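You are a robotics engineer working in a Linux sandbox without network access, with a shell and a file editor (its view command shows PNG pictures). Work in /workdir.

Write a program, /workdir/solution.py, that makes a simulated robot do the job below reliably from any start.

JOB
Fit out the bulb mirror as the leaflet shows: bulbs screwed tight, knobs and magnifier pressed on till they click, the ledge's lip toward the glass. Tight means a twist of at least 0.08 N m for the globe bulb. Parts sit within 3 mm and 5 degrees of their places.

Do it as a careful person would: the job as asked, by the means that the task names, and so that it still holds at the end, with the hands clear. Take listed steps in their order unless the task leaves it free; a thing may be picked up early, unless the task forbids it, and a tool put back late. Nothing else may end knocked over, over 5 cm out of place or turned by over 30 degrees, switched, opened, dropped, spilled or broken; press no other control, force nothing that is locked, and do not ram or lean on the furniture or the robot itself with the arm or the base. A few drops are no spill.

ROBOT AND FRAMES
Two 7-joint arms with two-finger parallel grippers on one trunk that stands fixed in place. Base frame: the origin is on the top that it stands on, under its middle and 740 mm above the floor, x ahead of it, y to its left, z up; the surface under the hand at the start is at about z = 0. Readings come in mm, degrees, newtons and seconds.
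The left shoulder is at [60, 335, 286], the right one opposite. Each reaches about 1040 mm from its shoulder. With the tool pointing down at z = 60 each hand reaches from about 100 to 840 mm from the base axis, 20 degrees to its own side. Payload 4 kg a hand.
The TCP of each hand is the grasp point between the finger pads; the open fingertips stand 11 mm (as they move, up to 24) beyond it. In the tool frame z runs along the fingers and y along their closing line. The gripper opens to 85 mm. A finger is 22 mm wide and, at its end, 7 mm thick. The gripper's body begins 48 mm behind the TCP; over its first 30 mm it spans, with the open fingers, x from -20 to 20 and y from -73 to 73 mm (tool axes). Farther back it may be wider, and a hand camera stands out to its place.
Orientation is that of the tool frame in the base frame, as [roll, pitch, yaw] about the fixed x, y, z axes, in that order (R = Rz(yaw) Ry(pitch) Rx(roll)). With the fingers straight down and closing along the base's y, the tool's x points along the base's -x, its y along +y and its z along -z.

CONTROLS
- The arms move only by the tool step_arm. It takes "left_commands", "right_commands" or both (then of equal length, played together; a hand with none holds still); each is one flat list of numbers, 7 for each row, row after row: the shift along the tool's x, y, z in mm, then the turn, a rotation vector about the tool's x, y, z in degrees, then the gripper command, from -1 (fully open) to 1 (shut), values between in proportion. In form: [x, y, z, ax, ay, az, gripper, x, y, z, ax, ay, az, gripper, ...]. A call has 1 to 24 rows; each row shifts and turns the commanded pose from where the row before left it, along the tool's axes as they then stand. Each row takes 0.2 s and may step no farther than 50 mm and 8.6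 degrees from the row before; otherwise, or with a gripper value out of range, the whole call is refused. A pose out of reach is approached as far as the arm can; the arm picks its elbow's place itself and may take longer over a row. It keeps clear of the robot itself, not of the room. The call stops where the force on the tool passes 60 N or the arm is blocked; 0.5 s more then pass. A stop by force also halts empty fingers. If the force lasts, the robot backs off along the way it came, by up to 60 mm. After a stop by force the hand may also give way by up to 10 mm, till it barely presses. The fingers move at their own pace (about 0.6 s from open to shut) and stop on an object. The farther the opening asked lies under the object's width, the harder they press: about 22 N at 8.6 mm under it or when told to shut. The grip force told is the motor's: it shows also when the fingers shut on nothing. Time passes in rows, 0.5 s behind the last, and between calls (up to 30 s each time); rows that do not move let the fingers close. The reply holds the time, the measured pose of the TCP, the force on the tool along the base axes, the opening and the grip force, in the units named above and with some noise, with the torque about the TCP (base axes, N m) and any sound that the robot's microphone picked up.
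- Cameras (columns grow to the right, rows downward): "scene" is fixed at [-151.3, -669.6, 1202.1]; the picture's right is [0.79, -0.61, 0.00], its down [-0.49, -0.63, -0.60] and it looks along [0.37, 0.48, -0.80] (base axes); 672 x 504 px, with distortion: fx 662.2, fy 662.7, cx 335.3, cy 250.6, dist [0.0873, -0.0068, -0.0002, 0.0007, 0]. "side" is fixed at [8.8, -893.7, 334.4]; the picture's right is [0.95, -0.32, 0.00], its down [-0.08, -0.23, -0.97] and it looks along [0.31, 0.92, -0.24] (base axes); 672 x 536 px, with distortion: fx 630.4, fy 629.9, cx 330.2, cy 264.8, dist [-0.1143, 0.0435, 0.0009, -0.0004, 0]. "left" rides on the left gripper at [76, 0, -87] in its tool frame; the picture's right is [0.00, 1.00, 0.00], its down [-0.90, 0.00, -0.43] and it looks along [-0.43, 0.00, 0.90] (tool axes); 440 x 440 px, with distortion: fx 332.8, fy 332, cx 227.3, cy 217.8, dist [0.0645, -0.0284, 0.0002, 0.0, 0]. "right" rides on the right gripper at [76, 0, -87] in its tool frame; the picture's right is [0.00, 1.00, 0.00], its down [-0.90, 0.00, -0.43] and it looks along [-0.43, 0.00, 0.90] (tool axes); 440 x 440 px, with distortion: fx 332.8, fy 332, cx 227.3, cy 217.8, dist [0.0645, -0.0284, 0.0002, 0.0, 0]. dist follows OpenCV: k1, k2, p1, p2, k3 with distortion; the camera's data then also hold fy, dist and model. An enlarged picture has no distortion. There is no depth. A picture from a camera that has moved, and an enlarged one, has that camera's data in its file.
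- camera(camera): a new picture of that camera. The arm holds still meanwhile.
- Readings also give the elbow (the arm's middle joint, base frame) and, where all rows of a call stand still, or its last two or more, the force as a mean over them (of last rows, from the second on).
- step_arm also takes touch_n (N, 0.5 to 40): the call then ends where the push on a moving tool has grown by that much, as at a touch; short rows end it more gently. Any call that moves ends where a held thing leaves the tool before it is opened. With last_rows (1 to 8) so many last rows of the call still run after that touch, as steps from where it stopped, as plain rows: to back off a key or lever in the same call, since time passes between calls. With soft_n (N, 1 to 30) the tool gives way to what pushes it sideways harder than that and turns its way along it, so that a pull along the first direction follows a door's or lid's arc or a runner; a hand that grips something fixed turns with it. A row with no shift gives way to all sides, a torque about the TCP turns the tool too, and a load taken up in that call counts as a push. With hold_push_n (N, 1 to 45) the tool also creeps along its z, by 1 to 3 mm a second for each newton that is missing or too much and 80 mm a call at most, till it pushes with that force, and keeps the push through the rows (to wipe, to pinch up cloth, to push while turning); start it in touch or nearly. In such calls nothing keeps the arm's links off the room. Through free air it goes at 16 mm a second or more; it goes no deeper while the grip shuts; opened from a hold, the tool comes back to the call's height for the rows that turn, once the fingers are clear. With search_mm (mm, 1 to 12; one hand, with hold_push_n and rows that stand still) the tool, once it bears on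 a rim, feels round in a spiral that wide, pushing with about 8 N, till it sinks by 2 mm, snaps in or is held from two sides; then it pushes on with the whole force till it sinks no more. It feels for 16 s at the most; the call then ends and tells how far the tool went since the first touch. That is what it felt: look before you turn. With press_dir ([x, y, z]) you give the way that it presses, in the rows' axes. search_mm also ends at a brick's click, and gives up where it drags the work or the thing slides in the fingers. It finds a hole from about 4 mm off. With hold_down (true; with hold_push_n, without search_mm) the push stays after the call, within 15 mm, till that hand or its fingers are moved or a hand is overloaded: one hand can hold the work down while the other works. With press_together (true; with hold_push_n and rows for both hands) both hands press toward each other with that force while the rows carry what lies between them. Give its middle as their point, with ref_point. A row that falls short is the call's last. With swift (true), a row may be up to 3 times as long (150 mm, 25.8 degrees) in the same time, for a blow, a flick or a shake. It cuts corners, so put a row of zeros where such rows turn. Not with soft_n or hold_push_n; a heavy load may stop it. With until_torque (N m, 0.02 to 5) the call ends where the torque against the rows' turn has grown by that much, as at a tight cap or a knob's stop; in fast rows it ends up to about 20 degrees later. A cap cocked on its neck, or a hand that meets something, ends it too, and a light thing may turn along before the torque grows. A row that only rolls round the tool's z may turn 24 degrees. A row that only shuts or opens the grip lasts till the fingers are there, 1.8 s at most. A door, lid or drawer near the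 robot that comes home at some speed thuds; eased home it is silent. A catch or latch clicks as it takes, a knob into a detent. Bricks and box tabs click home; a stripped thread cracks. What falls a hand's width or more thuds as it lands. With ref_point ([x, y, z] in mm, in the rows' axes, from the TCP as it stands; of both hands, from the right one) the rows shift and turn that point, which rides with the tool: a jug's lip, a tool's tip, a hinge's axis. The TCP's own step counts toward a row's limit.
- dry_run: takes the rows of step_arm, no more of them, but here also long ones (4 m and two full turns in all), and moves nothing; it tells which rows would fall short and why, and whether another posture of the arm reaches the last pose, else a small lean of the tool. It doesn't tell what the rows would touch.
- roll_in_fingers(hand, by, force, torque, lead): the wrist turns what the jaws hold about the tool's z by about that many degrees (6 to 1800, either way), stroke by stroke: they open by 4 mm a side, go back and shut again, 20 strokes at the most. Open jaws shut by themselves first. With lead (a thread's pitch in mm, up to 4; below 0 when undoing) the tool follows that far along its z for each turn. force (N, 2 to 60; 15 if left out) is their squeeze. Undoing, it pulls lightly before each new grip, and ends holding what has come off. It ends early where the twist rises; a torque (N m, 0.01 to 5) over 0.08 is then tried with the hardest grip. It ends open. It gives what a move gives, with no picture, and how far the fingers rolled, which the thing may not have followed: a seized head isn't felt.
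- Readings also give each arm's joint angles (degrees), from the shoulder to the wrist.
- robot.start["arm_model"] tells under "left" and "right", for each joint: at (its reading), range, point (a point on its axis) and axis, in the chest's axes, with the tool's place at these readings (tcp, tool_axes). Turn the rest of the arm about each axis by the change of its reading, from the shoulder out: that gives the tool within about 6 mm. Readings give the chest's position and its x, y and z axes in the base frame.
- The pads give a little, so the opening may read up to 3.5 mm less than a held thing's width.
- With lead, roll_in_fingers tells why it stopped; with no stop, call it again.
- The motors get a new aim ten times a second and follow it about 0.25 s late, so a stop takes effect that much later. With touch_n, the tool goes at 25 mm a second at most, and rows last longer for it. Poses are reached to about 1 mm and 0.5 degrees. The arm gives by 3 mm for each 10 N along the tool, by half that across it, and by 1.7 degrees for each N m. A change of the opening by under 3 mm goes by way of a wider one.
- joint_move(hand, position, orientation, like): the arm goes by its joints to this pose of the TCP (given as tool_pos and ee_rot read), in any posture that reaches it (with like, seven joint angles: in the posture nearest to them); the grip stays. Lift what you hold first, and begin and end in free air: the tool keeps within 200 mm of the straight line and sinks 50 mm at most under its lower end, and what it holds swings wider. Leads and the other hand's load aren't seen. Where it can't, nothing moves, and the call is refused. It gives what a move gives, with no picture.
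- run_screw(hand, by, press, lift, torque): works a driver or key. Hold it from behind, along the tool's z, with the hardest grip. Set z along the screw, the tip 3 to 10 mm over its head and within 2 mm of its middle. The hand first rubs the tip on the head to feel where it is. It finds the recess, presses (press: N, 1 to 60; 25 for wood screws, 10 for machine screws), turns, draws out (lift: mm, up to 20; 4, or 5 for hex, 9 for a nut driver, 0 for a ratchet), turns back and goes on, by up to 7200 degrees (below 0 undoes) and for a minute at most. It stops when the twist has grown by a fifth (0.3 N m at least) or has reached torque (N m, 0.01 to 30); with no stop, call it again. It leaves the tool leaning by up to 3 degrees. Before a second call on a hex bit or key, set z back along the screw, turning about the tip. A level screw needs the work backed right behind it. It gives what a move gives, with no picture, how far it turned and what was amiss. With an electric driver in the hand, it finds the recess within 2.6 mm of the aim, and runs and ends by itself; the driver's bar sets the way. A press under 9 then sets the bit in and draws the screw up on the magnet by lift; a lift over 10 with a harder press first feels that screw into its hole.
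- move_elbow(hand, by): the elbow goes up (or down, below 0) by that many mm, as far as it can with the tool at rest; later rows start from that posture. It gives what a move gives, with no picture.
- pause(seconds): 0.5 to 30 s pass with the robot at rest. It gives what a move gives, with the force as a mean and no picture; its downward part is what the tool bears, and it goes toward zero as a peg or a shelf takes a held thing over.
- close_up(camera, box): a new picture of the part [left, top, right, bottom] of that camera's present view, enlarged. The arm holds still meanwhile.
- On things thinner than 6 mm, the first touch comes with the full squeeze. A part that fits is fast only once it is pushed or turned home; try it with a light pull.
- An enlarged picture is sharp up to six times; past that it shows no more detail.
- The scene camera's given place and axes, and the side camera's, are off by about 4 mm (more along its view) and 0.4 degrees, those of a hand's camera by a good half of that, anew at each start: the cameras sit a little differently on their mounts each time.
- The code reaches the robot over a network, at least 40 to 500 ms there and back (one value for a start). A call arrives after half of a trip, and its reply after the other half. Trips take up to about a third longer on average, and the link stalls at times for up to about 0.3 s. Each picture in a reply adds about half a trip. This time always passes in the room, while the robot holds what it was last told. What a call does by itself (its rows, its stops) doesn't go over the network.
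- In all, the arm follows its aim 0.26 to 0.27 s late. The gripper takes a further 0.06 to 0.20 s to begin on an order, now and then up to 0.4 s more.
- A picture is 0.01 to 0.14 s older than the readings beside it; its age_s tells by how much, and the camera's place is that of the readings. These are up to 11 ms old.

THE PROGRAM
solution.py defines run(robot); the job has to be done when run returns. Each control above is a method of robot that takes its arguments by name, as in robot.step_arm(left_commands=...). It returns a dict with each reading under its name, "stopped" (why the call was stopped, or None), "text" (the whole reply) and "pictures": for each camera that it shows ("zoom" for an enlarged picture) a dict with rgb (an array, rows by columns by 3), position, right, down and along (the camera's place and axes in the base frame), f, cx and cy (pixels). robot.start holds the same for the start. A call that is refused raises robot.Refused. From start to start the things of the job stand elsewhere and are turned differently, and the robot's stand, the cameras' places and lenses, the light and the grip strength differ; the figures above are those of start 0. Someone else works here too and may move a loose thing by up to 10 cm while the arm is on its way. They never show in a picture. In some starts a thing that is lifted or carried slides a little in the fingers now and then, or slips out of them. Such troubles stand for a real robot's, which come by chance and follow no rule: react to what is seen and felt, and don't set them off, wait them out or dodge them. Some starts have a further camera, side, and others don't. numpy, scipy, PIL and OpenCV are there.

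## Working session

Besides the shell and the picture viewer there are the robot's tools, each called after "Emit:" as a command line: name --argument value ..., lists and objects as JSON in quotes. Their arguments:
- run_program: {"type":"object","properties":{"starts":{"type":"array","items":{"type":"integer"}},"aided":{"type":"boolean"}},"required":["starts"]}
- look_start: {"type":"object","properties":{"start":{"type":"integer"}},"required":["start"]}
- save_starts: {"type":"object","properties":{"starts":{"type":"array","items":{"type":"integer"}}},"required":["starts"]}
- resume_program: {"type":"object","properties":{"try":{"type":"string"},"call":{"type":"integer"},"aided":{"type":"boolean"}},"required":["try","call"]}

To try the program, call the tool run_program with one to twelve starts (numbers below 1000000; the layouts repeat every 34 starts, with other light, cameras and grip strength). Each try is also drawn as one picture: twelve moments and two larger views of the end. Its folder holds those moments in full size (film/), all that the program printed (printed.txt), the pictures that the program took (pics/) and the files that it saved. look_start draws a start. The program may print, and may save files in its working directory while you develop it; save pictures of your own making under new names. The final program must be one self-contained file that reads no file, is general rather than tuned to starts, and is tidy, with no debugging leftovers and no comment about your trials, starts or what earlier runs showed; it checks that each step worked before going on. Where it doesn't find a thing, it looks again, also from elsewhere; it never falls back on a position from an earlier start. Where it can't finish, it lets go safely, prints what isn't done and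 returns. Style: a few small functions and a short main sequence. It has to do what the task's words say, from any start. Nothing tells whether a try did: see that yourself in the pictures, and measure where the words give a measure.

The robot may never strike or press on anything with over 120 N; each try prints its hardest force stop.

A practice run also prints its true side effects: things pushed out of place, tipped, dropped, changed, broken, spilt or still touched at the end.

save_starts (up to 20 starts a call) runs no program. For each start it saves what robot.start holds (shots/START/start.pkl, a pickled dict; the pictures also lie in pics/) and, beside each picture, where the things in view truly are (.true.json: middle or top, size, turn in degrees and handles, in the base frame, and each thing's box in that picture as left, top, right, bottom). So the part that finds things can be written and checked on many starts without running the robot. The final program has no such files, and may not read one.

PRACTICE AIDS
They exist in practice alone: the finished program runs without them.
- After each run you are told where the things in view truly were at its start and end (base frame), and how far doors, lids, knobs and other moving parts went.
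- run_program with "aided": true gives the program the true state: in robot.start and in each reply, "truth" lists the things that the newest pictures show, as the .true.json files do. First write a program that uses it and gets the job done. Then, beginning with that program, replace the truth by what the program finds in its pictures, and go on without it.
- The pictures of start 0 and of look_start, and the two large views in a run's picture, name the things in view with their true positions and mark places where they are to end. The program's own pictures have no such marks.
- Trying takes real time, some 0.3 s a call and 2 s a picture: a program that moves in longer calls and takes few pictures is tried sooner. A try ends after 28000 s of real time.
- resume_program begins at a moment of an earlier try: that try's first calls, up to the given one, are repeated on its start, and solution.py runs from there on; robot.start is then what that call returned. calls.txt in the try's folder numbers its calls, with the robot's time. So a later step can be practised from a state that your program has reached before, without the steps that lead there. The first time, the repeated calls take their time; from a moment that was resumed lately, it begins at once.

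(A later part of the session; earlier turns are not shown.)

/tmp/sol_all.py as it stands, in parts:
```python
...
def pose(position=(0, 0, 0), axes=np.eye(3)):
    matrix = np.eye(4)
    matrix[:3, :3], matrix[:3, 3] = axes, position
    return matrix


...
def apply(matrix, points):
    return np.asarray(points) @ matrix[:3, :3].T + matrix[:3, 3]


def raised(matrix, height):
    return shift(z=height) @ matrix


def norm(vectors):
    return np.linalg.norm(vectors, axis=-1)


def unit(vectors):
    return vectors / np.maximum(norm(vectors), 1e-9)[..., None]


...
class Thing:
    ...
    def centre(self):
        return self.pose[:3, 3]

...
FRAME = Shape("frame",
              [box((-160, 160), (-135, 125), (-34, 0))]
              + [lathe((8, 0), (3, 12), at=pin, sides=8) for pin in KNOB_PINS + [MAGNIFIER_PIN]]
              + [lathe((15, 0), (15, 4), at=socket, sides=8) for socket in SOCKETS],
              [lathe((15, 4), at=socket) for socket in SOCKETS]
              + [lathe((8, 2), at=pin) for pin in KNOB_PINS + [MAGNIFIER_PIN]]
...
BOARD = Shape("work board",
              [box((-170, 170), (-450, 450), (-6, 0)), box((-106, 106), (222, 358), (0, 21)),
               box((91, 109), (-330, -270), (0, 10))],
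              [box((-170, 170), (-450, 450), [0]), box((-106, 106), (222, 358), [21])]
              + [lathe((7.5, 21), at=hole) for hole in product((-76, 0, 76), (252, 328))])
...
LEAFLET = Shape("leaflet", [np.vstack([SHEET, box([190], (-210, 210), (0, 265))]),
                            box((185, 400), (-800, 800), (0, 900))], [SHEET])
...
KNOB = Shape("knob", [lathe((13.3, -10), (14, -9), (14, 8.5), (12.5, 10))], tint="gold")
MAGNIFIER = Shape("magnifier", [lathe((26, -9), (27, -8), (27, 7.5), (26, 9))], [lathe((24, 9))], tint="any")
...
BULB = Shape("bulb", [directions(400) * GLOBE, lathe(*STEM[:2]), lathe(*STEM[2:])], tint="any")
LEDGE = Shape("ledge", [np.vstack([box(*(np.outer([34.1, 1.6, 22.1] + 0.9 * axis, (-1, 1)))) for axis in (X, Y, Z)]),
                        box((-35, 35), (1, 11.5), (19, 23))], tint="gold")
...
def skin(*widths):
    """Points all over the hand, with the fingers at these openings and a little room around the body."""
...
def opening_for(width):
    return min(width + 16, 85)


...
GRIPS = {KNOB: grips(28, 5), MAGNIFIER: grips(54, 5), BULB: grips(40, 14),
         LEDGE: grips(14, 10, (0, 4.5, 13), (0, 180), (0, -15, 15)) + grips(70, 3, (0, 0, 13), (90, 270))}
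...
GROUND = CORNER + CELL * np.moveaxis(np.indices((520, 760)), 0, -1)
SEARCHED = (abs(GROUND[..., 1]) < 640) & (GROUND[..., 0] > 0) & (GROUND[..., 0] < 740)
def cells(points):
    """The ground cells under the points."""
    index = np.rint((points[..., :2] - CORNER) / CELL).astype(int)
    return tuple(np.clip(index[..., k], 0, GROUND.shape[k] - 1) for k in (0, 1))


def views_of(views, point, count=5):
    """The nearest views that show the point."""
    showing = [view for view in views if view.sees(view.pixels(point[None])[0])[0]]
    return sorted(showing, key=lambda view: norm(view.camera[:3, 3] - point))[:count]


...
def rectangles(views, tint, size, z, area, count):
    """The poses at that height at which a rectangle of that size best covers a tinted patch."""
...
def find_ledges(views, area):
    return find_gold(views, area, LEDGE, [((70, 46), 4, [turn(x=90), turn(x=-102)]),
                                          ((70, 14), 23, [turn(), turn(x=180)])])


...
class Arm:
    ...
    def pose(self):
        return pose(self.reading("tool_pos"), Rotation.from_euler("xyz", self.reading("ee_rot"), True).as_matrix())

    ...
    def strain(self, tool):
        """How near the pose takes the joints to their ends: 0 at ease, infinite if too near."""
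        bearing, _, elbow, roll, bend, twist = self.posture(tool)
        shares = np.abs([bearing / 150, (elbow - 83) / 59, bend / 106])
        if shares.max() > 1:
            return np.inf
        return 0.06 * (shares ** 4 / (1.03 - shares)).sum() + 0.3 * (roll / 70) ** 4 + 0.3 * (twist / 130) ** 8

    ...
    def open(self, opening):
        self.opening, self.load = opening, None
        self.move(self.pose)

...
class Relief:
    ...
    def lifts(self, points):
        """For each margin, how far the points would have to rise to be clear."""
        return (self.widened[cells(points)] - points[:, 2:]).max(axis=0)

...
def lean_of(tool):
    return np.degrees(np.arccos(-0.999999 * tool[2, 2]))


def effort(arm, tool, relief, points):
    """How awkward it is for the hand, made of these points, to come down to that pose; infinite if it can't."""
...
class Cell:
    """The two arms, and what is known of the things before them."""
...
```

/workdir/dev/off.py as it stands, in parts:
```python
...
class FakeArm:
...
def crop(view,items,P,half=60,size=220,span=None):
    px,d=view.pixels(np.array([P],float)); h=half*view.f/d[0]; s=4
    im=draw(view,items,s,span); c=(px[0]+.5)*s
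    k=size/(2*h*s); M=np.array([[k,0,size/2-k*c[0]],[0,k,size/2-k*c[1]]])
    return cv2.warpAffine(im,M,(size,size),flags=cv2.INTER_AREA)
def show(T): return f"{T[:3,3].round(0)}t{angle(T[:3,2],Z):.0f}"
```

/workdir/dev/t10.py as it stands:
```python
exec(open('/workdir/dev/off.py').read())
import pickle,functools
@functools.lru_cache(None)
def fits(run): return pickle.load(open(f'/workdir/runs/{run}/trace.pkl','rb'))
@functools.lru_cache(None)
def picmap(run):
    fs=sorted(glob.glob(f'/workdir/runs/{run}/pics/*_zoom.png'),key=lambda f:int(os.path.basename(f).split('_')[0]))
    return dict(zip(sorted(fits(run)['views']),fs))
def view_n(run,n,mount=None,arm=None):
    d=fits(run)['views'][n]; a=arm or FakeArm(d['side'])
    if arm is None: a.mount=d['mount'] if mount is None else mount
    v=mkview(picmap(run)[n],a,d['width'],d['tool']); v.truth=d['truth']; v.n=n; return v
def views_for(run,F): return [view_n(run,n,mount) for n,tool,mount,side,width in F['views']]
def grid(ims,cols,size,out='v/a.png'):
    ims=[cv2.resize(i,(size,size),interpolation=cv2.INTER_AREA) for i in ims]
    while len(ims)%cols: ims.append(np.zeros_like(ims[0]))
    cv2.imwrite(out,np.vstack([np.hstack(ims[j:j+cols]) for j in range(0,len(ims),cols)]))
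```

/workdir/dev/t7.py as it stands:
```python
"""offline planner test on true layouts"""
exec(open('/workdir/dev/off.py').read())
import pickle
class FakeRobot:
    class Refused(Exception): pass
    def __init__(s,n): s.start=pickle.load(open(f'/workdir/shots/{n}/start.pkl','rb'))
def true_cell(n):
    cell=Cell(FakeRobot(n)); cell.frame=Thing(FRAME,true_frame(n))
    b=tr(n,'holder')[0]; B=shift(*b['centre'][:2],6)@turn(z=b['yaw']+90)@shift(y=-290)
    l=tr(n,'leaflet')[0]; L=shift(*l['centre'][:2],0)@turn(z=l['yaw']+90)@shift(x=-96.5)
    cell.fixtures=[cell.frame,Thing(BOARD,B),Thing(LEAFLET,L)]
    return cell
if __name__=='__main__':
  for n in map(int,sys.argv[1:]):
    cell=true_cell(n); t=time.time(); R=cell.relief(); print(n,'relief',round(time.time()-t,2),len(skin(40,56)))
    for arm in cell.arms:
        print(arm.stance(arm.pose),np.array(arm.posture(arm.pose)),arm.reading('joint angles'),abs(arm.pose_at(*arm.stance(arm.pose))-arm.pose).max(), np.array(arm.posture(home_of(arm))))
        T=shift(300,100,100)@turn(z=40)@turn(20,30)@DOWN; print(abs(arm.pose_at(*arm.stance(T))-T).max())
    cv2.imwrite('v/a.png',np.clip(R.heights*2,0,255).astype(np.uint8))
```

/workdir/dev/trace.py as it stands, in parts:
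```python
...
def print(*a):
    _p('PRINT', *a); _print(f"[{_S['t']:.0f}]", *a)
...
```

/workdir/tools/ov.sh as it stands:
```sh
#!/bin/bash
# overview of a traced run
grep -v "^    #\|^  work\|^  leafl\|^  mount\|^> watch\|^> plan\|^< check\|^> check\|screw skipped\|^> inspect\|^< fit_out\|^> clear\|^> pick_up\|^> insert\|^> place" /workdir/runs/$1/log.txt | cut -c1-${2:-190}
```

```bash
cd /workdir; cat > dev/t11.py <<'EOF'
"""rebuild a cell from a log"""
__name__='x'; exec(open('/workdir/dev/t7.py').read()); exec(open('/workdir/dev/t10.py').read().split('\n',1)[1])
import re
SH={s.name:s for s in (FRAME,BOARD,LEAFLET,KNOB,MAGNIFIER,BULB,LEDGE)}
def mkpose(p,z,yaw):
    z=unit(np.array(z,float)); h=np.array([np.cos(np.radians(yaw)),np.sin(np.radians(yaw)),0])
    x=unit(h-np.dot(h,z)*z) if abs(z[2])<0.7 else unit(h-Z*np.dot(h,z)/z[2])
    return pose(p,np.c_[x,np.cross(z,x),z])
def log_cell(run,k=0):
    s=int(run.split('start')[1]); cell=Cell(FakeRobot(s%34)); txt=open(f'/workdir/runs/{run}/log.txt').read().split('< survey')[k+1].split('> fit_out')[0]
    T=[Thing(SH[m[0]],mkpose(eval(m[1]),eval(m[2]),float(m[3]))) for m in re.findall(r'^  ([a-z ]+?) (\[.*?\])z(\[.*?\]) yaw (\S+)',txt,re.M)]
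    cell.fixtures,cell.loose=T[:3],T[3:]; cell.frame=T[0]; return cell
EOF
cat > /tmp/a.py <<'EOF'
exec(open('/workdir/dev/t11.py').read())
for run,P in (('014_start3',mkpose([207.9,-447.4,8.3],[0.94,0.33,-0.01],109.3)),('014_start29',mkpose([186.8,-285.0,7.6],[0.38,-0.93,0.04],22)),('014_start0',mkpose([402.1,-296.8,13.7],[-0.93,0.32,0.19],71)),('014_start8',mkpose([274.9,-395.4,7.8],[0.85,-0.53,0.01],58))):
    cell=log_cell(run); part=[p for p in cell.loose+log_cell(run,2 if '8' in run[-1] else 0).loose if p.shape is LEDGE][0]; part.pose=P
    print(run,[ (t.shape.name,t.centre.round(1)) for t in cell.fixtures],P[:3,1])
    relief=cell.relief(without=part)
    for grip in GRIPS[LEDGE]:
        tool, points = part.pose @ grip.pose, skin(grip.width, opening_for(grip.width))
        if lean_of(tool)<35:
            L=relief.lifts(apply(tool,points)); t=raised(tool,max(L[0],0)); q=apply(tool,points); k=(relief.widened[cells(q)][:,0]-q[:,2]).argmax()
            print('  ',round(lean_of(tool)),L,q[k].round(),[round(a.strain(t),1) for a in cell.arms],[round(effort(a,t,relief,points),1) for a in cell.arms])
EOF
python3 /tmp/a.py
```

```text
014_start3 [('frame', array([276.9, -66.1,  39.7])), ('work board', array([367.2, -46.8,   7.9])), ('leaflet', array([547.1, -44.6,   3. ]))] [0.01 0.   1.  ]
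   31 [8.91 8.91 8.91 8.91] [ 242. -481.   -0.] [inf, np.float64(2.9)] [inf, np.float64(6.1)]
   21 [7.41 7.41 7.41 7.41] [ 243. -480.    1.] [inf, np.float64(3.0)] [inf, np.float64(5.2)]
   11 [5.7 5.7 5.7 5.7] [ 244. -480.    3.] [inf, inf] [inf, np.float64(inf)]
   1 [3.84 3.84 3.84 3.84] [ 245. -480.    5.] [inf, inf] [inf, np.float64(inf)]
   9 [5.49 5.49 5.49 5.49] [ 224. -487.    3.] [inf, inf] [inf, np.float64(inf)]
   19 [7.22 7.22 7.22 7.22] [ 225. -486.    2.] [inf, inf] [inf, inf]
   29 [8.75 8.75 8.75 8.75] [ 227. -486.    0.] [inf, inf] [inf, inf]
   29 [8.75 8.75 8.75 8.75] [ 227. -486.    0.] [inf, inf] [inf, inf]
   19 [7.22 7.22 7.22 7.22] [ 225. -486.    2.] [inf, inf] [inf, inf]
   9 [5.49 5.49 5.49 5.49] [ 224. -487.    3.] [inf, inf] [inf, np.float64(inf)]
   1 [3.84 3.84 3.84 3.84] [ 245. -480.    5.] [inf, inf] [inf, np.float64(inf)]
   11 [5.7 5.7 5.7 5.7] [ 244. -480.    3.] [inf, inf] [inf, np.float64(inf)]
   21 [7.41 7.41 7.41 7.41] [ 243. -480.    1.] [inf, np.float64(0.5)] [inf, np.float64(1.6)]
   31 [8.91 8.91 8.91 8.91] [ 242. -481.   -0.] [inf, np.float64(0.1)] [inf, np.float64(1.8)]
014_start29 [('frame', array([314. , -55.9,  39.7])), ('work board', array([367.9, -48.5,   9.8])), ('leaflet', array([553.7, -44.3,   3.3]))] [-0.01  0.04  1.  ]
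   28 [ 12.92  12.96  13.   288.83] [ 227. -292.    0.] [inf, inf] [inf, np.float64(inf)]
   18 [ 11.35  11.39  11.43 291.76] [ 228. -293.    2.] [inf, inf] [inf, inf]
   8 [  9.61   9.65   9.69 292.95] [ 228. -294.    4.] [np.float64(2.7), inf] [np.float64(11.1), inf]
   2 [  8.4    8.44   8.48 293.33] [ 220. -274.    5.] [np.float64(2.5), inf] [np.float64(9.2), inf]
   12 [ 10.23  10.27  10.31 300.59] [ 220. -274.    3.] [np.float64(2.1), inf] [np.float64(8.9), inf]
   22 [ 11.93  11.97  12.01 302.42] [ 221. -275.    1.] [np.float64(1.3), inf] [np.float64(8.2), inf]
   32 [ 13.39  13.43  13.47 308.42] [ 221. -277.   -0.] [np.float64(0.5), inf] [np.float64(7.3), np.float64(inf)]
   32 [ 13.39  13.43  13.47 308.42] [ 221. -277.   -0.] [np.float64(0.2), inf] [np.float64(6.0), np.float64(inf)]
   22 [ 11.93  11.97  12.01 302.42] [ 221. -275.    1.] [np.float64(0.0), inf] [np.float64(5.2), inf]
   12 [ 10.23  10.27  10.31 300.59] [ 220. -274.    3.] [np.float64(0.0), inf] [np.float64(4.6), inf]
   2 [  8.4    8.44   8.48 293.33] [ 220. -274.    5.] [np.float64(0.0), inf] [np.float64(4.3), inf]
   8 [  9.61   9.65   9.69 292.95] [ 228. -294.    4.] [np.float64(0.1), inf] [np.float64(6.0), inf]
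   18 [ 11.35  11.39  11.43 291.76] [ 228. -293.    2.] [inf, inf] [inf, inf]
   28 [ 12.92  12.96  13.   288.83] [ 227. -292.    0.] [inf, inf] [inf, np.float64(inf)]
014_start0 [('frame', array([260.8, -90. ,  39.6])), ('work board', array([350.5, -29.7,   5.6])), ('leaflet', array([546.9, -45.7,   4.8]))] [-0.18  0.06 -0.98]
   31 [22.64 22.66 22.66 28.32] [ 391. -256.   19.] [inf, np.float64(2.4)] [inf, np.float64(9.3)]
   21 [24.6  24.62 24.62 28.55] [ 391. -256.   17.] [inf, np.float64(2.2)] [inf, np.float64(8.2)]
   11 [26.58 26.6  26.6  28.69] [ 391. -256.   15.] [inf, np.float64(1.8)] [inf, np.float64(7.0)]
   1 [28.55 28.56 28.56 28.74] [ 391. -256.   13.] [np.float64(1.6), np.float64(1.3)] [np.float64(inf), np.float64(5.6)]
   9 [30.42 30.44 30.44 30.46] [ 392. -256.   11.] [np.float64(0.4), np.float64(0.6)] [np.float64(5.4), np.float64(4.8)]
   19 [32.15 32.17 32.17 32.19] [ 393. -256.   10.] [np.float64(0.2), inf] [np.float64(5.4), np.float64(inf)]
   29 [23.86 33.69 33.71 33.73] [ 396. -235.   18.] [np.float64(0.1), inf] [np.float64(5.8), np.float64(inf)]
   29 [23.86 33.69 33.71 33.73] [ 396. -235.   18.] [np.float64(0.0), inf] [np.float64(5.6), np.float64(inf)]
   19 [32.15 32.17 32.17 32.19] [ 393. -256.   10.] [np.float64(0.0), inf] [np.float64(5.0), np.float64(inf)]
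   9 [30.42 30.44 30.44 30.46] [ 392. -256.   11.] [np.float64(0.0), np.float64(0.2)] [np.float64(4.7), np.float64(3.7)]
   1 [28.55 28.56 28.56 28.74] [ 391. -256.   13.] [np.float64(1.2), np.float64(0.1)] [np.float64(inf), np.float64(3.2)]
   11 [26.58 26.6  26.6  28.69] [ 391. -256.   15.] [inf, np.float64(0.0)] [inf, np.float64(3.6)]
   21 [24.6  24.62 24.62 28.55] [ 391. -256.   17.] [inf, np.float64(0.0)] [inf, np.float64(4.1)]
   31 [22.64 22.66 22.66 28.32] [ 391. -256.   19.] [inf, np.float64(0.0)] [inf, np.float64(4.8)]
014_start8 [('frame', array([317.1, -94.8,  39.8])), ('work board', array([ 367.4, -101.3,   10.1])), ('leaflet', array([545.9, -95.8,   3.7]))] [-0.01  0.01  1.  ]
   29 [14.61 14.65 14.69 14.77] [ 270. -443.   -0.] [inf, np.float64(3.3)] [inf, np.float64(11.0)]
   19 [13.1  13.14 13.18 13.26] [ 271. -443.    1.] [inf, np.float64(3.2)] [inf, np.float64(10.0)]
   9 [11.38 11.42 11.46 11.54] [ 272. -444.    3.] [inf, np.float64(3.1)] [inf, np.float64(9.1)]
   1 [9.61 9.65 9.69 9.77] [ 254. -433.    5.] [inf, inf] [inf, np.float64(inf)]
   11 [11.46 11.5  11.54 11.62] [ 255. -433.    3.] [inf, inf] [inf, np.float64(inf)]
   21 [13.19 13.23 13.27 32.79] [ 256. -433.    1.] [np.float64(0.3), inf] [np.float64(6.5), inf]
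   31 [119.57 130.17 140.78 224.98] [ 106. -338.  221.] [np.float64(0.2), inf] [np.float64(6.4), inf]
   31 [119.57 130.17 140.78 151.38] [ 106. -338.  221.] [np.float64(0.0), inf] [np.float64(6.1), inf]
   21 [13.19 13.23 13.27 32.79] [ 256. -433.    1.] [np.float64(0.1), inf] [np.float64(6.0), inf]
   11 [11.46 11.5  11.54 11.62] [ 255. -433.    3.] [inf, inf] [inf, np.float64(inf)]
   1 [9.61 9.65 9.69 9.77] [ 254. -433.    5.] [inf, inf] [inf, np.float64(inf)]
   9 [11.38 11.42 11.46 11.54] [ 272. -444.    3.] [inf, np.float64(0.3)] [inf, np.float64(3.8)]
   19 [13.1  13.14 13.18 13.26] [ 271. -443.    1.] [inf, np.float64(0.1)] [inf, np.float64(4.1)]
   29 [14.61 14.65 14.69 14.77] [ 270. -443.   -0.] [inf, np.float64(0.0)] [inf, np.float64(4.7)]
```

```bash
cd /workdir; for s in 5 8 27; do echo == $s; tools/ov.sh 014_start$s 170| grep -v "refit_frame\|check\]" | grep -B7 -A1 "TROUBLE" | grep -v "^--" | head -60; done; grep -h "dry . NO\| ! " runs/014_start{5,8,29,27,0,11,31}/log.txt | cut -c1-250 | sed 's/^ *#[0-9]* //' | sed 's/[0-9.]\+/N/g' | sort | uniq -c | sort -rn | head -20
```

```text
== 5
> survey t=972 #487 
< survey cpu 58.7 
  frame [254.4,23.2,39.7]z[-0.01,-0.00,1.00] yaw 2.6
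  bulb [128.4,234.7,20.2]z[-0.92,-0.09,-0.38] yaw -161.6
> fit_out t=1116 #571 bulb 6
< inspect cpu 1.6 bulb [128.8,234.7,21.0]z[-0.92,-0.09,-0.39] T112.8 true [144.0, 235.0, 25.0] yaw 75.0 T112 err [-0.5,1.1,2.2]
< plan cpu 9.9 ['r 4.7 lean15 rel110 hand', 'r 4.7 lean15 rel110 hand']
< pick_up TROUBLE no hand can get there
PRINT Looking again, as no hand can get there.
== 8
  bulb [313.5,113.4,57.1]z[-0.01,-0.00,1.00] yaw 0.0
  knob [420.4,-432.0,16.8]z[0.94,0.35,-0.00] yaw 110.3
  bulb [85.1,30.2,21.5]z[0.14,0.96,0.24] yaw -6.2
> fit_out t=471 #221 the ledge
< inspect cpu 3.1 ledge [274.9,-395.4,7.8]z[0.85,-0.53,0.01] T89.4 true [276.0, -395.0, 13.0] yaw 58.0 T90 err [-1.1,-0.3,-0.7]
< plan cpu 1.1 ['r 5.3 lean9 rel80 hand', 'r 5.3 lean9 rel80 hand']
  agreement[pick_up] 0.00 ledge [274.9,-395.4,7.8]z[0.85,-0.53,0.01] T89.4 true [263.0, -442.0, 13.0] yaw 55.0 T90 err [11.9,46.7,-0.7]
< pick_up TROUBLE the ledge is no longer where it was
PRINT Looking again, as the ledge is no longer where it was.
  agreement[pick_up] 0.51 magnifier [412.7,-342.3,12.5]z[-0.04,0.03,-1.00] T177.4 true [413.0, -341.0, 15.0] yaw -91.0 T0 err [-0.3,-1.3,-2.5]
> hand_over t=1061 #484 
  fit[refit_load] ag=0.78 d=[-1.1,-1.3,-1.3,-2.3,2.1,-0.0] magnifier [419.6,-1.5,203.1]z[-0.02,0.98,-0.20] T101.6 true [420.0, -3.0, 203.0] yaw -110.0 T79 err [-0.4,1.5,0
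  fit[refit_load] ag=0.47 d=[-0.7,2.6,1.9,-9.3,-5.1,-0.4] magnifier [270.1,-169.2,94.4]z[0.07,-0.17,0.98] T10.4 true [270.0, -167.0, 91.0] yaw -93.0 T179 err [0.1,-2.2,3.
< insert cpu 0.0 in=False off=[-2.9,-3.1,12.9]
  fit[refit_load] ag=0.46 d=[0.4,0.4,0.7,-3.7,-1.7,-0.0] magnifier [272.1,-167.9,91.0]z[0.02,-0.06,1.00] T3.8 true [272.0, -166.0, 87.0] yaw -93.0 T169 err [0.1,-1.9,4.0]
< insert cpu 0.1 in=False off=[4.9,-3.1,14.6]
< place TROUBLE no hand can get there
PRINT Looking again, as no hand can get there.
== 27
  fit[refit_load] ag=0.66 d=[-0.4,0.9,-0.5,-1.6,0.3,-0.2] ledge [420.0,-0.9,201.4]z[-0.03,-0.73,0.68] T46.9 true [421.0, 1.0, 204.0] yaw -10.0 T46 err [-0.1,1.1,0.7]
  fit[refit_load] ag=0.72 d=[0.8,0.7,0.1,-0.2,-1.4,0.2] ledge [255.6,53.5,92.0]z[-0.00,0.02,1.00] T1.3 true [260.0, 54.0, 92.0] yaw -90.0 T2 err [0.1,-0.5,0.0]
< insert cpu 0.0 in=True off=[-0.2,0.3,0.3]
> fit_out t=289 #141 the left knob
< inspect cpu 2.7 knob [133.1,-259.7,10.0]z[0.01,-0.00,1.00] T0.6 true [133.0, -260.0, 10.0] yaw 120.0 T0 err [0.1,0.3,-0.0]
< plan cpu 2.4 ['l 3.2 lean20 rel20 direct', 'l 3.2 lean21 rel20 direct']
  agreement[pick_up] 0.23 knob [133.1,-259.7,10.0]z[0.01,-0.00,1.00] T0.6 true [133.0, -260.0, 10.0] yaw 120.0 T0 err [0.1,0.3,-0.0]
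< pick_up TROUBLE the knob is no longer where it was
PRINT Looking again, as the knob is no longer where it was.
  agreement[pick_up] 0.59 knob [133.3,-259.6,10.3]z[0.02,0.00,1.00] T0.9 true [133.0, -260.0, 10.0] yaw 120.0 T0 err [0.3,0.4,0.3]
  fit[refit_load] ag=0.64 d=[0.3,0.4,-0.3,-0.3,0.0,0.0] knob [252.7,131.7,91.4]z[-0.01,0.01,1.00] T0.5 true [253.0, 131.0, 91.0] yaw 31.0 T1 err [-0.3,0.7,0.4]
< insert cpu 0.0 in=True off=[0.3,-0.8,0.4]
> fit_out t=623 #293 the right knob
< inspect cpu 2.6 knob [304.9,-147.9,15.8]z[0.00,0.00,1.00] T0.1 true [305.0, -148.0, 16.0] yaw -153.0 T0 err [-0.1,0.1,-0.2]
< plan cpu 2.9 ['r 0.5 lean0 rel0 direct', 'r 0.5 lean0 rel0 direct']
  agreement[pick_up] 0.71 knob [304.9,-147.9,15.8]z[0.00,0.00,1.00] T0.1 true [305.0, -148.0, 16.0] yaw -153.0 T0 err [-0.1,0.1,-0.2]
< pick_up TROUBLE the right hand missed the knob
PRINT Looking again, as the right hand missed the knob.
     36 dry l NO left hand would fall short: row N, N, N (row N: the arm would meet the other arm; short by N mm and N degrees; no clear posture reaches the last pose from here; it does with the tool turned by [-N, N, -N] degrees about
     16 dry r NO right hand would fall short: row N (row N: the arm would meet the other arm; short by N mm and N degrees; another posture of the arm reaches the last pose)
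      8 dry r NO right hand would fall short: row N, N, N (row N: the arm would meet the other arm; short by N mm and N degrees; another posture of the arm reaches the last pose)
```

```bash
cd /workdir; cat > /tmp/a.py <<'EOF'
exec(open('/workdir/dev/t11.py').read())
ims=[]
for run,s in (('014_start31',31),('014_start8',8)):
    D=fits(run); ns=sorted(D['views'])[:18]
    arms={k:FakeArm(k) for k in('left','right')}
    for n in sorted(D['views'])[19:]:
        d=D['views'][n]; arms[d['side']].mount=d['mount']
    V=[view_n(run,n,arm=arms[D['views'][n]['side']]) for n in ns]
    t=tr(s,'ledge')[0]; c=np.array(t['centre'],float)
    for ag,w in find_ledges(V,SEARCHED): print(run,round(ag,2),show(w))
    rs=rectangles(V,'gold',(70,46),9,SEARCHED,4); print([r[:3,3] for r in rs])
    best=max(find_ledges(V,norm(GROUND-c[:2])<60),key=lambda p:p[0]); print(best[0],show(best[1]))
    vs=views_of(V,c); print(len(vs))
    ims+=([crop(v,[(LEDGE,best[1])],c,70,300) for v in vs]+[np.zeros((300,300,3),np.uint8)]*5)[:5]
grid(ims,5,300)
EOF
python3 /tmp/a.py
```

```text
014_start31 0.69 [ 451. -492.    8.]t83
014_start31 0.31 [ 432. -500.    8.]t101
014_start31 0.16 [ 528. -494.    5.]t107
014_start31 0.16 [ 546. -488.    5.]t104
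014_start31 0.21 [ 450. -475.   34.]t102
014_start31 0.07 [ 528. -461.   43.]t91
014_start31 0.12 [ 527. -474.   32.]t173
014_start31 0.14 [ 531. -463.   25.]t15
014_start31 0.18 [ 530. -447.   29.]t170
014_start31 0.11 [ 518. -441.   25.]t2
014_start31 0.14 [ 526. -436.   59.]t174
[array([ 451.09, -492.74,    9.  ]), array([ 424.97, -512.19,    9.  ]), array([ 529.88, -493.25,    9.  ]), array([ 549.7 , -480.96,    9.  ])]
0.6815963 [ 451. -492.    8.]t83
5
014_start8 0.7 [ 276. -396.    9.]t91
014_start8 0.12 [ 197. -362.    8.]t85
014_start8 0.14 [ 300. -356.    9.]t97
014_start8 0.16 [ 419. -457.    7.]t89
014_start8 0.25 [ 278. -385.   26.]t99
014_start8 0.12 [ 424. -415.   25.]t10
014_start8 0.13 [ 422. -408.   25.]t9
014_start8 0.14 [ 420. -437.   35.]t174
014_start8 0.12 [ 220. -333.   34.]t173
[array([ 276.75, -398.16,    9.  ]), array([ 197.35, -362.77,    9.  ]), array([ 298.  , -357.26,    9.  ]), array([ 420.02, -456.34,    9.  ])]
0.70399207 [ 276. -396.    9.]t91
5
```

View /workdir/v/a.png

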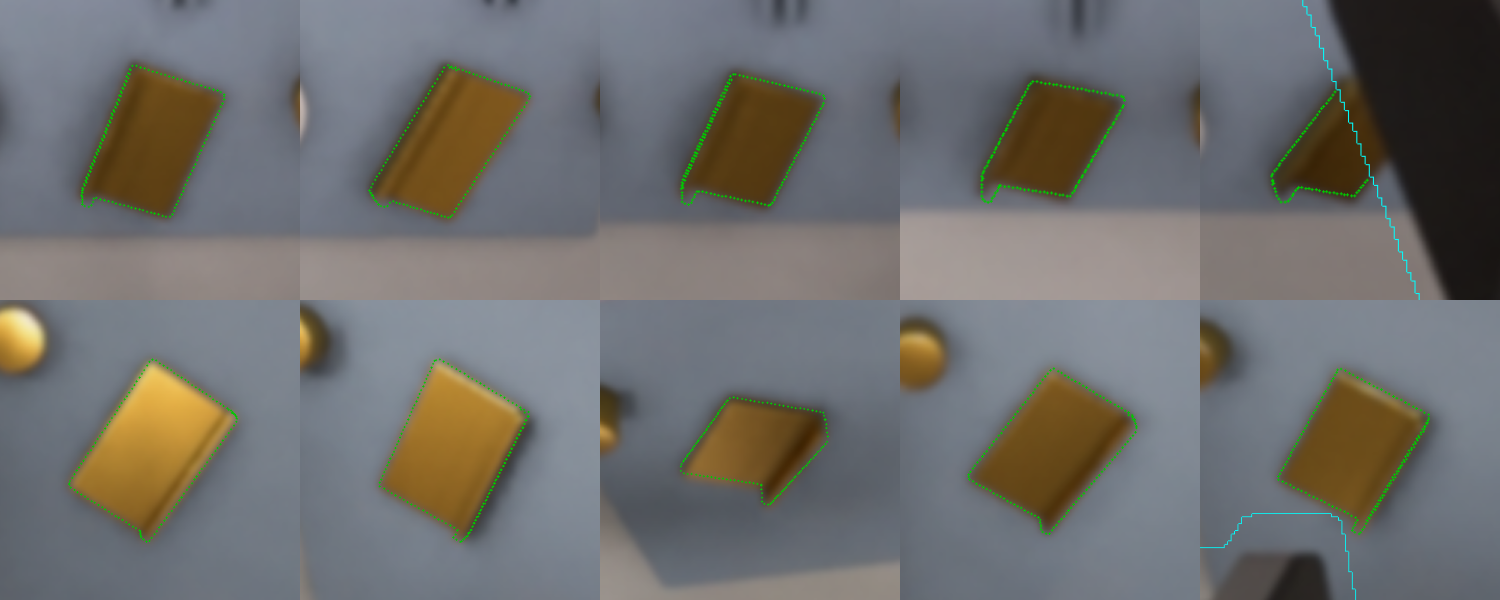

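```bash
cd /workdir; ls; wc -l src/*; cat build.sh
```

```text
build.sh
dev
pics
runs
shots
solution.py
src
src_013
start0
tools
v
   78 src/10_geometry.py
   83 src/20_shapes.py
   52 src/25_hand.py
  161 src/30_vision.py
  173 src/35_finding.py
  163 src/40_arms.py
  149 src/50_planning.py
  161 src/60_work.py
  222 src/70_skills.py
 1242 total
#!/bin/bash
# ./build.sh            -> final solution.py ;  ./build.sh dev/trace.py [dev/x.py] -> with dev additions
cd /workdir; cat src/*.py "$@" > solution.py; python3 -c "import ast;ast.parse(open('solution.py').read())" && wc -l solution.py
```

```bash
cd /workdir; cat src/00* src/10* src/20* src/25* 2>/dev/null
```

```text
"""Fits out the bulb mirror in the leaflet's order: ledge, knobs, magnifier, left bulbs, right bulbs.

Lengths are in mm and angles in degrees. A pose is a 4 x 4 matrix, in the base frame unless said otherwise.
"""
from collections import namedtuple
from contextlib import suppress
from functools import lru_cache
from itertools import islice, product

import cv2
import numpy as np
from scipy import ndimage
from scipy.spatial import ConvexHull
from scipy.spatial.transform import Rotation

X, Y, Z = np.eye(3)


class Trouble(Exception):
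    """A step did not work out."""


# ---------------------------------------------------------------- poses

def pose(position=(0, 0, 0), axes=np.eye(3)):
    matrix = np.eye(4)
    matrix[:3, :3], matrix[:3, 3] = axes, position
    return matrix


def shift(x=0, y=0, z=0):
    return pose((x, y, z))


def turn(x=0, y=0, z=0):
    return pose(axes=cv2.Rodrigues(np.radians([x, y, z]))[0])


def nudge(six):
    """The pose for a shift and a rotation vector."""
    return pose(six[:3], turn(*six[3:])[:3, :3])


def difference(start, end):
    """The shift and the rotation vector, in the axes of start, that lead to end."""
    step = inv(start) @ end
    return np.r_[step[:3, 3], Rotation.from_matrix(step[:3, :3]).as_rotvec(degrees=True)]


def inv(matrix):
    return np.linalg.inv(matrix)


def apply(matrix, points):
    return np.asarray(points) @ matrix[:3, :3].T + matrix[:3, 3]


def raised(matrix, height):
    return shift(z=height) @ matrix


def norm(vectors):
    return np.linalg.norm(vectors, axis=-1)


def unit(vectors):
    return vectors / np.maximum(norm(vectors), 1e-9)[..., None]


def angle(a, b):
    return np.degrees(np.arccos(np.clip(np.dot(unit(a), unit(b)), -1, 1)))


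def tipped(start, end):
    """The shortest turn that takes one direction to another."""
    aside = np.cross(start, [0.1, 0.7, 0.3]) * 1e-9
    axis = np.cross(start, end) + aside
    return turn(*axis / norm(axis) * angle(start, end))


# ---------------------------------------------------------------- shapes

def box(xs, ys, zs):
    return np.array(list(product(xs, ys, zs)), float)


def lathe(*profile, at=(0, 0), sides=36):
    """The corners of a body of revolution about z, from pairs of radius and height."""
    around = np.linspace(0, 2 * np.pi, sides, endpoint=False)
    return np.array([(at[0] + r * np.cos(a), at[1] + r * np.sin(a), z) for r, z in profile for a in around])


def directions(count):
    """Unit vectors spread evenly over the sphere."""
    z = np.linspace(-1, 1, 2 * count + 1)[1::2]
    around = np.arange(count) * np.pi * (3 - 5 ** 0.5)
    return np.c_[np.sqrt(1 - z * z) * np.cos(around), np.sqrt(1 - z * z) * np.sin(around), z]


class Shape:
    """A body of convex pieces. A camera knows it by its flat marks and, if it has a tint, by its outline."""

    def __init__(self, name, pieces, marks=(), tint=None, hidden_under=-np.inf):
        self.name, self.pieces, self.marks, self.tint, self.hidden_under = name, pieces, marks, tint, hidden_under

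    def sunk(self, level):
        """The same shape, with what lies under that level of its own out of sight."""
        return Shape(self.name, self.pieces, self.marks, self.tint, level)


class Thing:
    def __init__(self, shape, where):
        self.shape, self.pose = shape, where

    @property
    def centre(self):
        return self.pose[:3, 3]

    def pieces(self):
        return [apply(self.pose, piece) for piece in self.shape.pieces]


# The frame's origin lies on its top face, with y toward the top of the mirror.
FACE = 39.7  # the height of that face: the thickness of the frame and the work board
SLOT = (0, -109)
KNOB_PINS = [(-75, -109), (75, -109)]
MAGNIFIER_PIN = (55, 65)
SOCKETS = [(x, y) for x in (-125, 125) for y in (5, -75, 85)]
FRAME = Shape("frame",
              [box((-160, 160), (-135, 125), (-34, 0))]
              + [lathe((8, 0), (3, 12), at=pin, sides=8) for pin in KNOB_PINS + [MAGNIFIER_PIN]]
              + [lathe((15, 0), (15, 4), at=socket, sides=8) for socket in SOCKETS],
              [lathe((15, 4), at=socket) for socket in SOCKETS]
              + [lathe((8, 2), at=pin) for pin in KNOB_PINS + [MAGNIFIER_PIN]]
              + [box((-35.5, 35.5), (-112.1, -105.9), [0]), box((-91.7, 91.7), (-82.8, 110.7), [0.7])])

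# The work board carries the bulb holder and a low rack.
BOARD = Shape("work board",
              [box((-170, 170), (-450, 450), (-6, 0)), box((-106, 106), (222, 358), (0, 21)),
               box((91, 109), (-330, -270), (0, 10))],
              [box((-170, 170), (-450, 450), [0]), box((-106, 106), (222, 358), [21])]
              + [lathe((7.5, 21), at=hole) for hole in product((-76, 0, 76), (252, 328))])

# The leaflet leans back from its foot, with the wall behind it.
SHEET = np.vstack([box([0], (-210, 210), [2]), box([150], (-210, 210), [262])])
LEAFLET = Shape("leaflet", [np.vstack([SHEET, box([190], (-210, 210), (0, 265))]),
                            box((185, 400), (-800, 800), (0, 900))], [SHEET])

TRUNK = Shape("trunk", [lathe((47, 0), (47, 45)), lathe((35, 45), (35, 85)), box((-105, 75), (-25, 25), (85, 105)),
                        np.vstack([lathe((17, 105)), lathe((17, 900), at=(-160, 0))])]
              + [lathe((47, 0), (47, 340), at=(60, y)) for y in (-330, 330)])

KNOB = Shape("knob", [lathe((13.3, -10), (14, -9), (14, 8.5), (12.5, 10))], tint="gold")
MAGNIFIER = Shape("magnifier", [lathe((26, -9), (27, -8), (27, 7.5), (26, 9))], [lathe((24, 9))], tint="any")

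# The bulb's origin is the middle of its globe; the ledge's is that of its plate, with y toward the lip's side.
GLOBE = 19.9
STEM = [(12.7, -15.5), (10.7, -31.5), (6.8, -31.6), (6.8, -48.5), (3.5, -51.5)]
BULB = Shape("bulb", [directions(400) * GLOBE, lathe(*STEM[:2]), lathe(*STEM[2:])], tint="any")
LEDGE = Shape("ledge", [np.vstack([box(*(np.outer([34.1, 1.6, 22.1] + 0.9 * axis, (-1, 1)))) for axis in (X, Y, Z)]),
                        box((-35, 35), (1, 11.5), (19, 23))], tint="gold")


def fingertip(width):
    """How far the fingertips stand beyond the TCP at that opening."""
    return 10.9 + 55 * (np.sqrt(1 - (width / 114.3 - 0.089) ** 2) - 0.756)


def finger_pieces(width):
    """The pieces of both fingers in the tool's axes, each with eight corners."""
    tip, inner = fingertip(width), width / 2
    pad = box((-11, 11), (inner, inner + 7.5), (tip - 38, tip))
    back = box((-11, 11), (inner + 7, inner + 14), (tip - 45, tip - 6))
    link = box((-18, 18), (inner + 2, inner + 33), (0, tip - 38))
    link[::2] = box((-20, 20), (5, 64 + width / 8), [-58 - width / 5])
    return [piece * [1, side, 1] for piece in (pad, back, link) for side in (-1, 1)]


# The gripper's body, the camera with its mount, and the wrist.
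BODY = [box((-22, 22), (-40, 40), (-100, -48)), box((-40, 40), (-66, 66), (-100, -70)),
        box((-58, 103), (-18, 18), (-137, -80)), box((-48, 83), (-50, 50), (-171, -134)),
        box((-48, 48), (-48, 48), (-360, -171))]


@lru_cache(None)
def skin(*widths):
    """Points all over the hand, with the fingers at these openings and a little room around the body."""
    body = [piece + 4 * np.sign(piece - piece.mean(axis=0)) for piece in BODY]
    points = []
    for piece in [piece for width in widths for piece in finger_pieces(width)] + body:
        corners = piece.reshape(2, 2, 2, 3)
        counts = [norm(np.diff(corners, axis=k)).max() // 13 + 2 for k in range(3)]
        grid = ndimage.zoom(corners, [count / 2 for count in counts] + [1], order=1, mode="nearest")
        points.append(grid[~ndimage.binary_erosion(np.ones(grid.shape[:3]))])
    return np.vstack(points)


def opening_for(width):
    return min(width + 16, 85)


# A grip is the tool's pose in the part's axes, with the part's width between the pads.
Grip = namedtuple("Grip", "pose width")


def grips(width, depth, centre=(0, 0, 0), azimuths=range(0, 360, 10), tilts=range(-180, 180, 10)):
    """Grips that close across the part's z axis, with the fingertips that far past the centre."""
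    return [Grip(shift(*centre) @ turn(z=azimuth) @ turn(y=tilt) @ turn(x=180) @ shift(z=depth - fingertip(width)), width)
            for azimuth, tilt in product(azimuths, tilts)]


GRIPS = {KNOB: grips(28, 5), MAGNIFIER: grips(54, 5), BULB: grips(40, 14),
         LEDGE: grips(14, 10, (0, 4.5, 13), (0, 180), (0, -15, 15)) + grips(70, 3, (0, 0, 13), (90, 270))}
```

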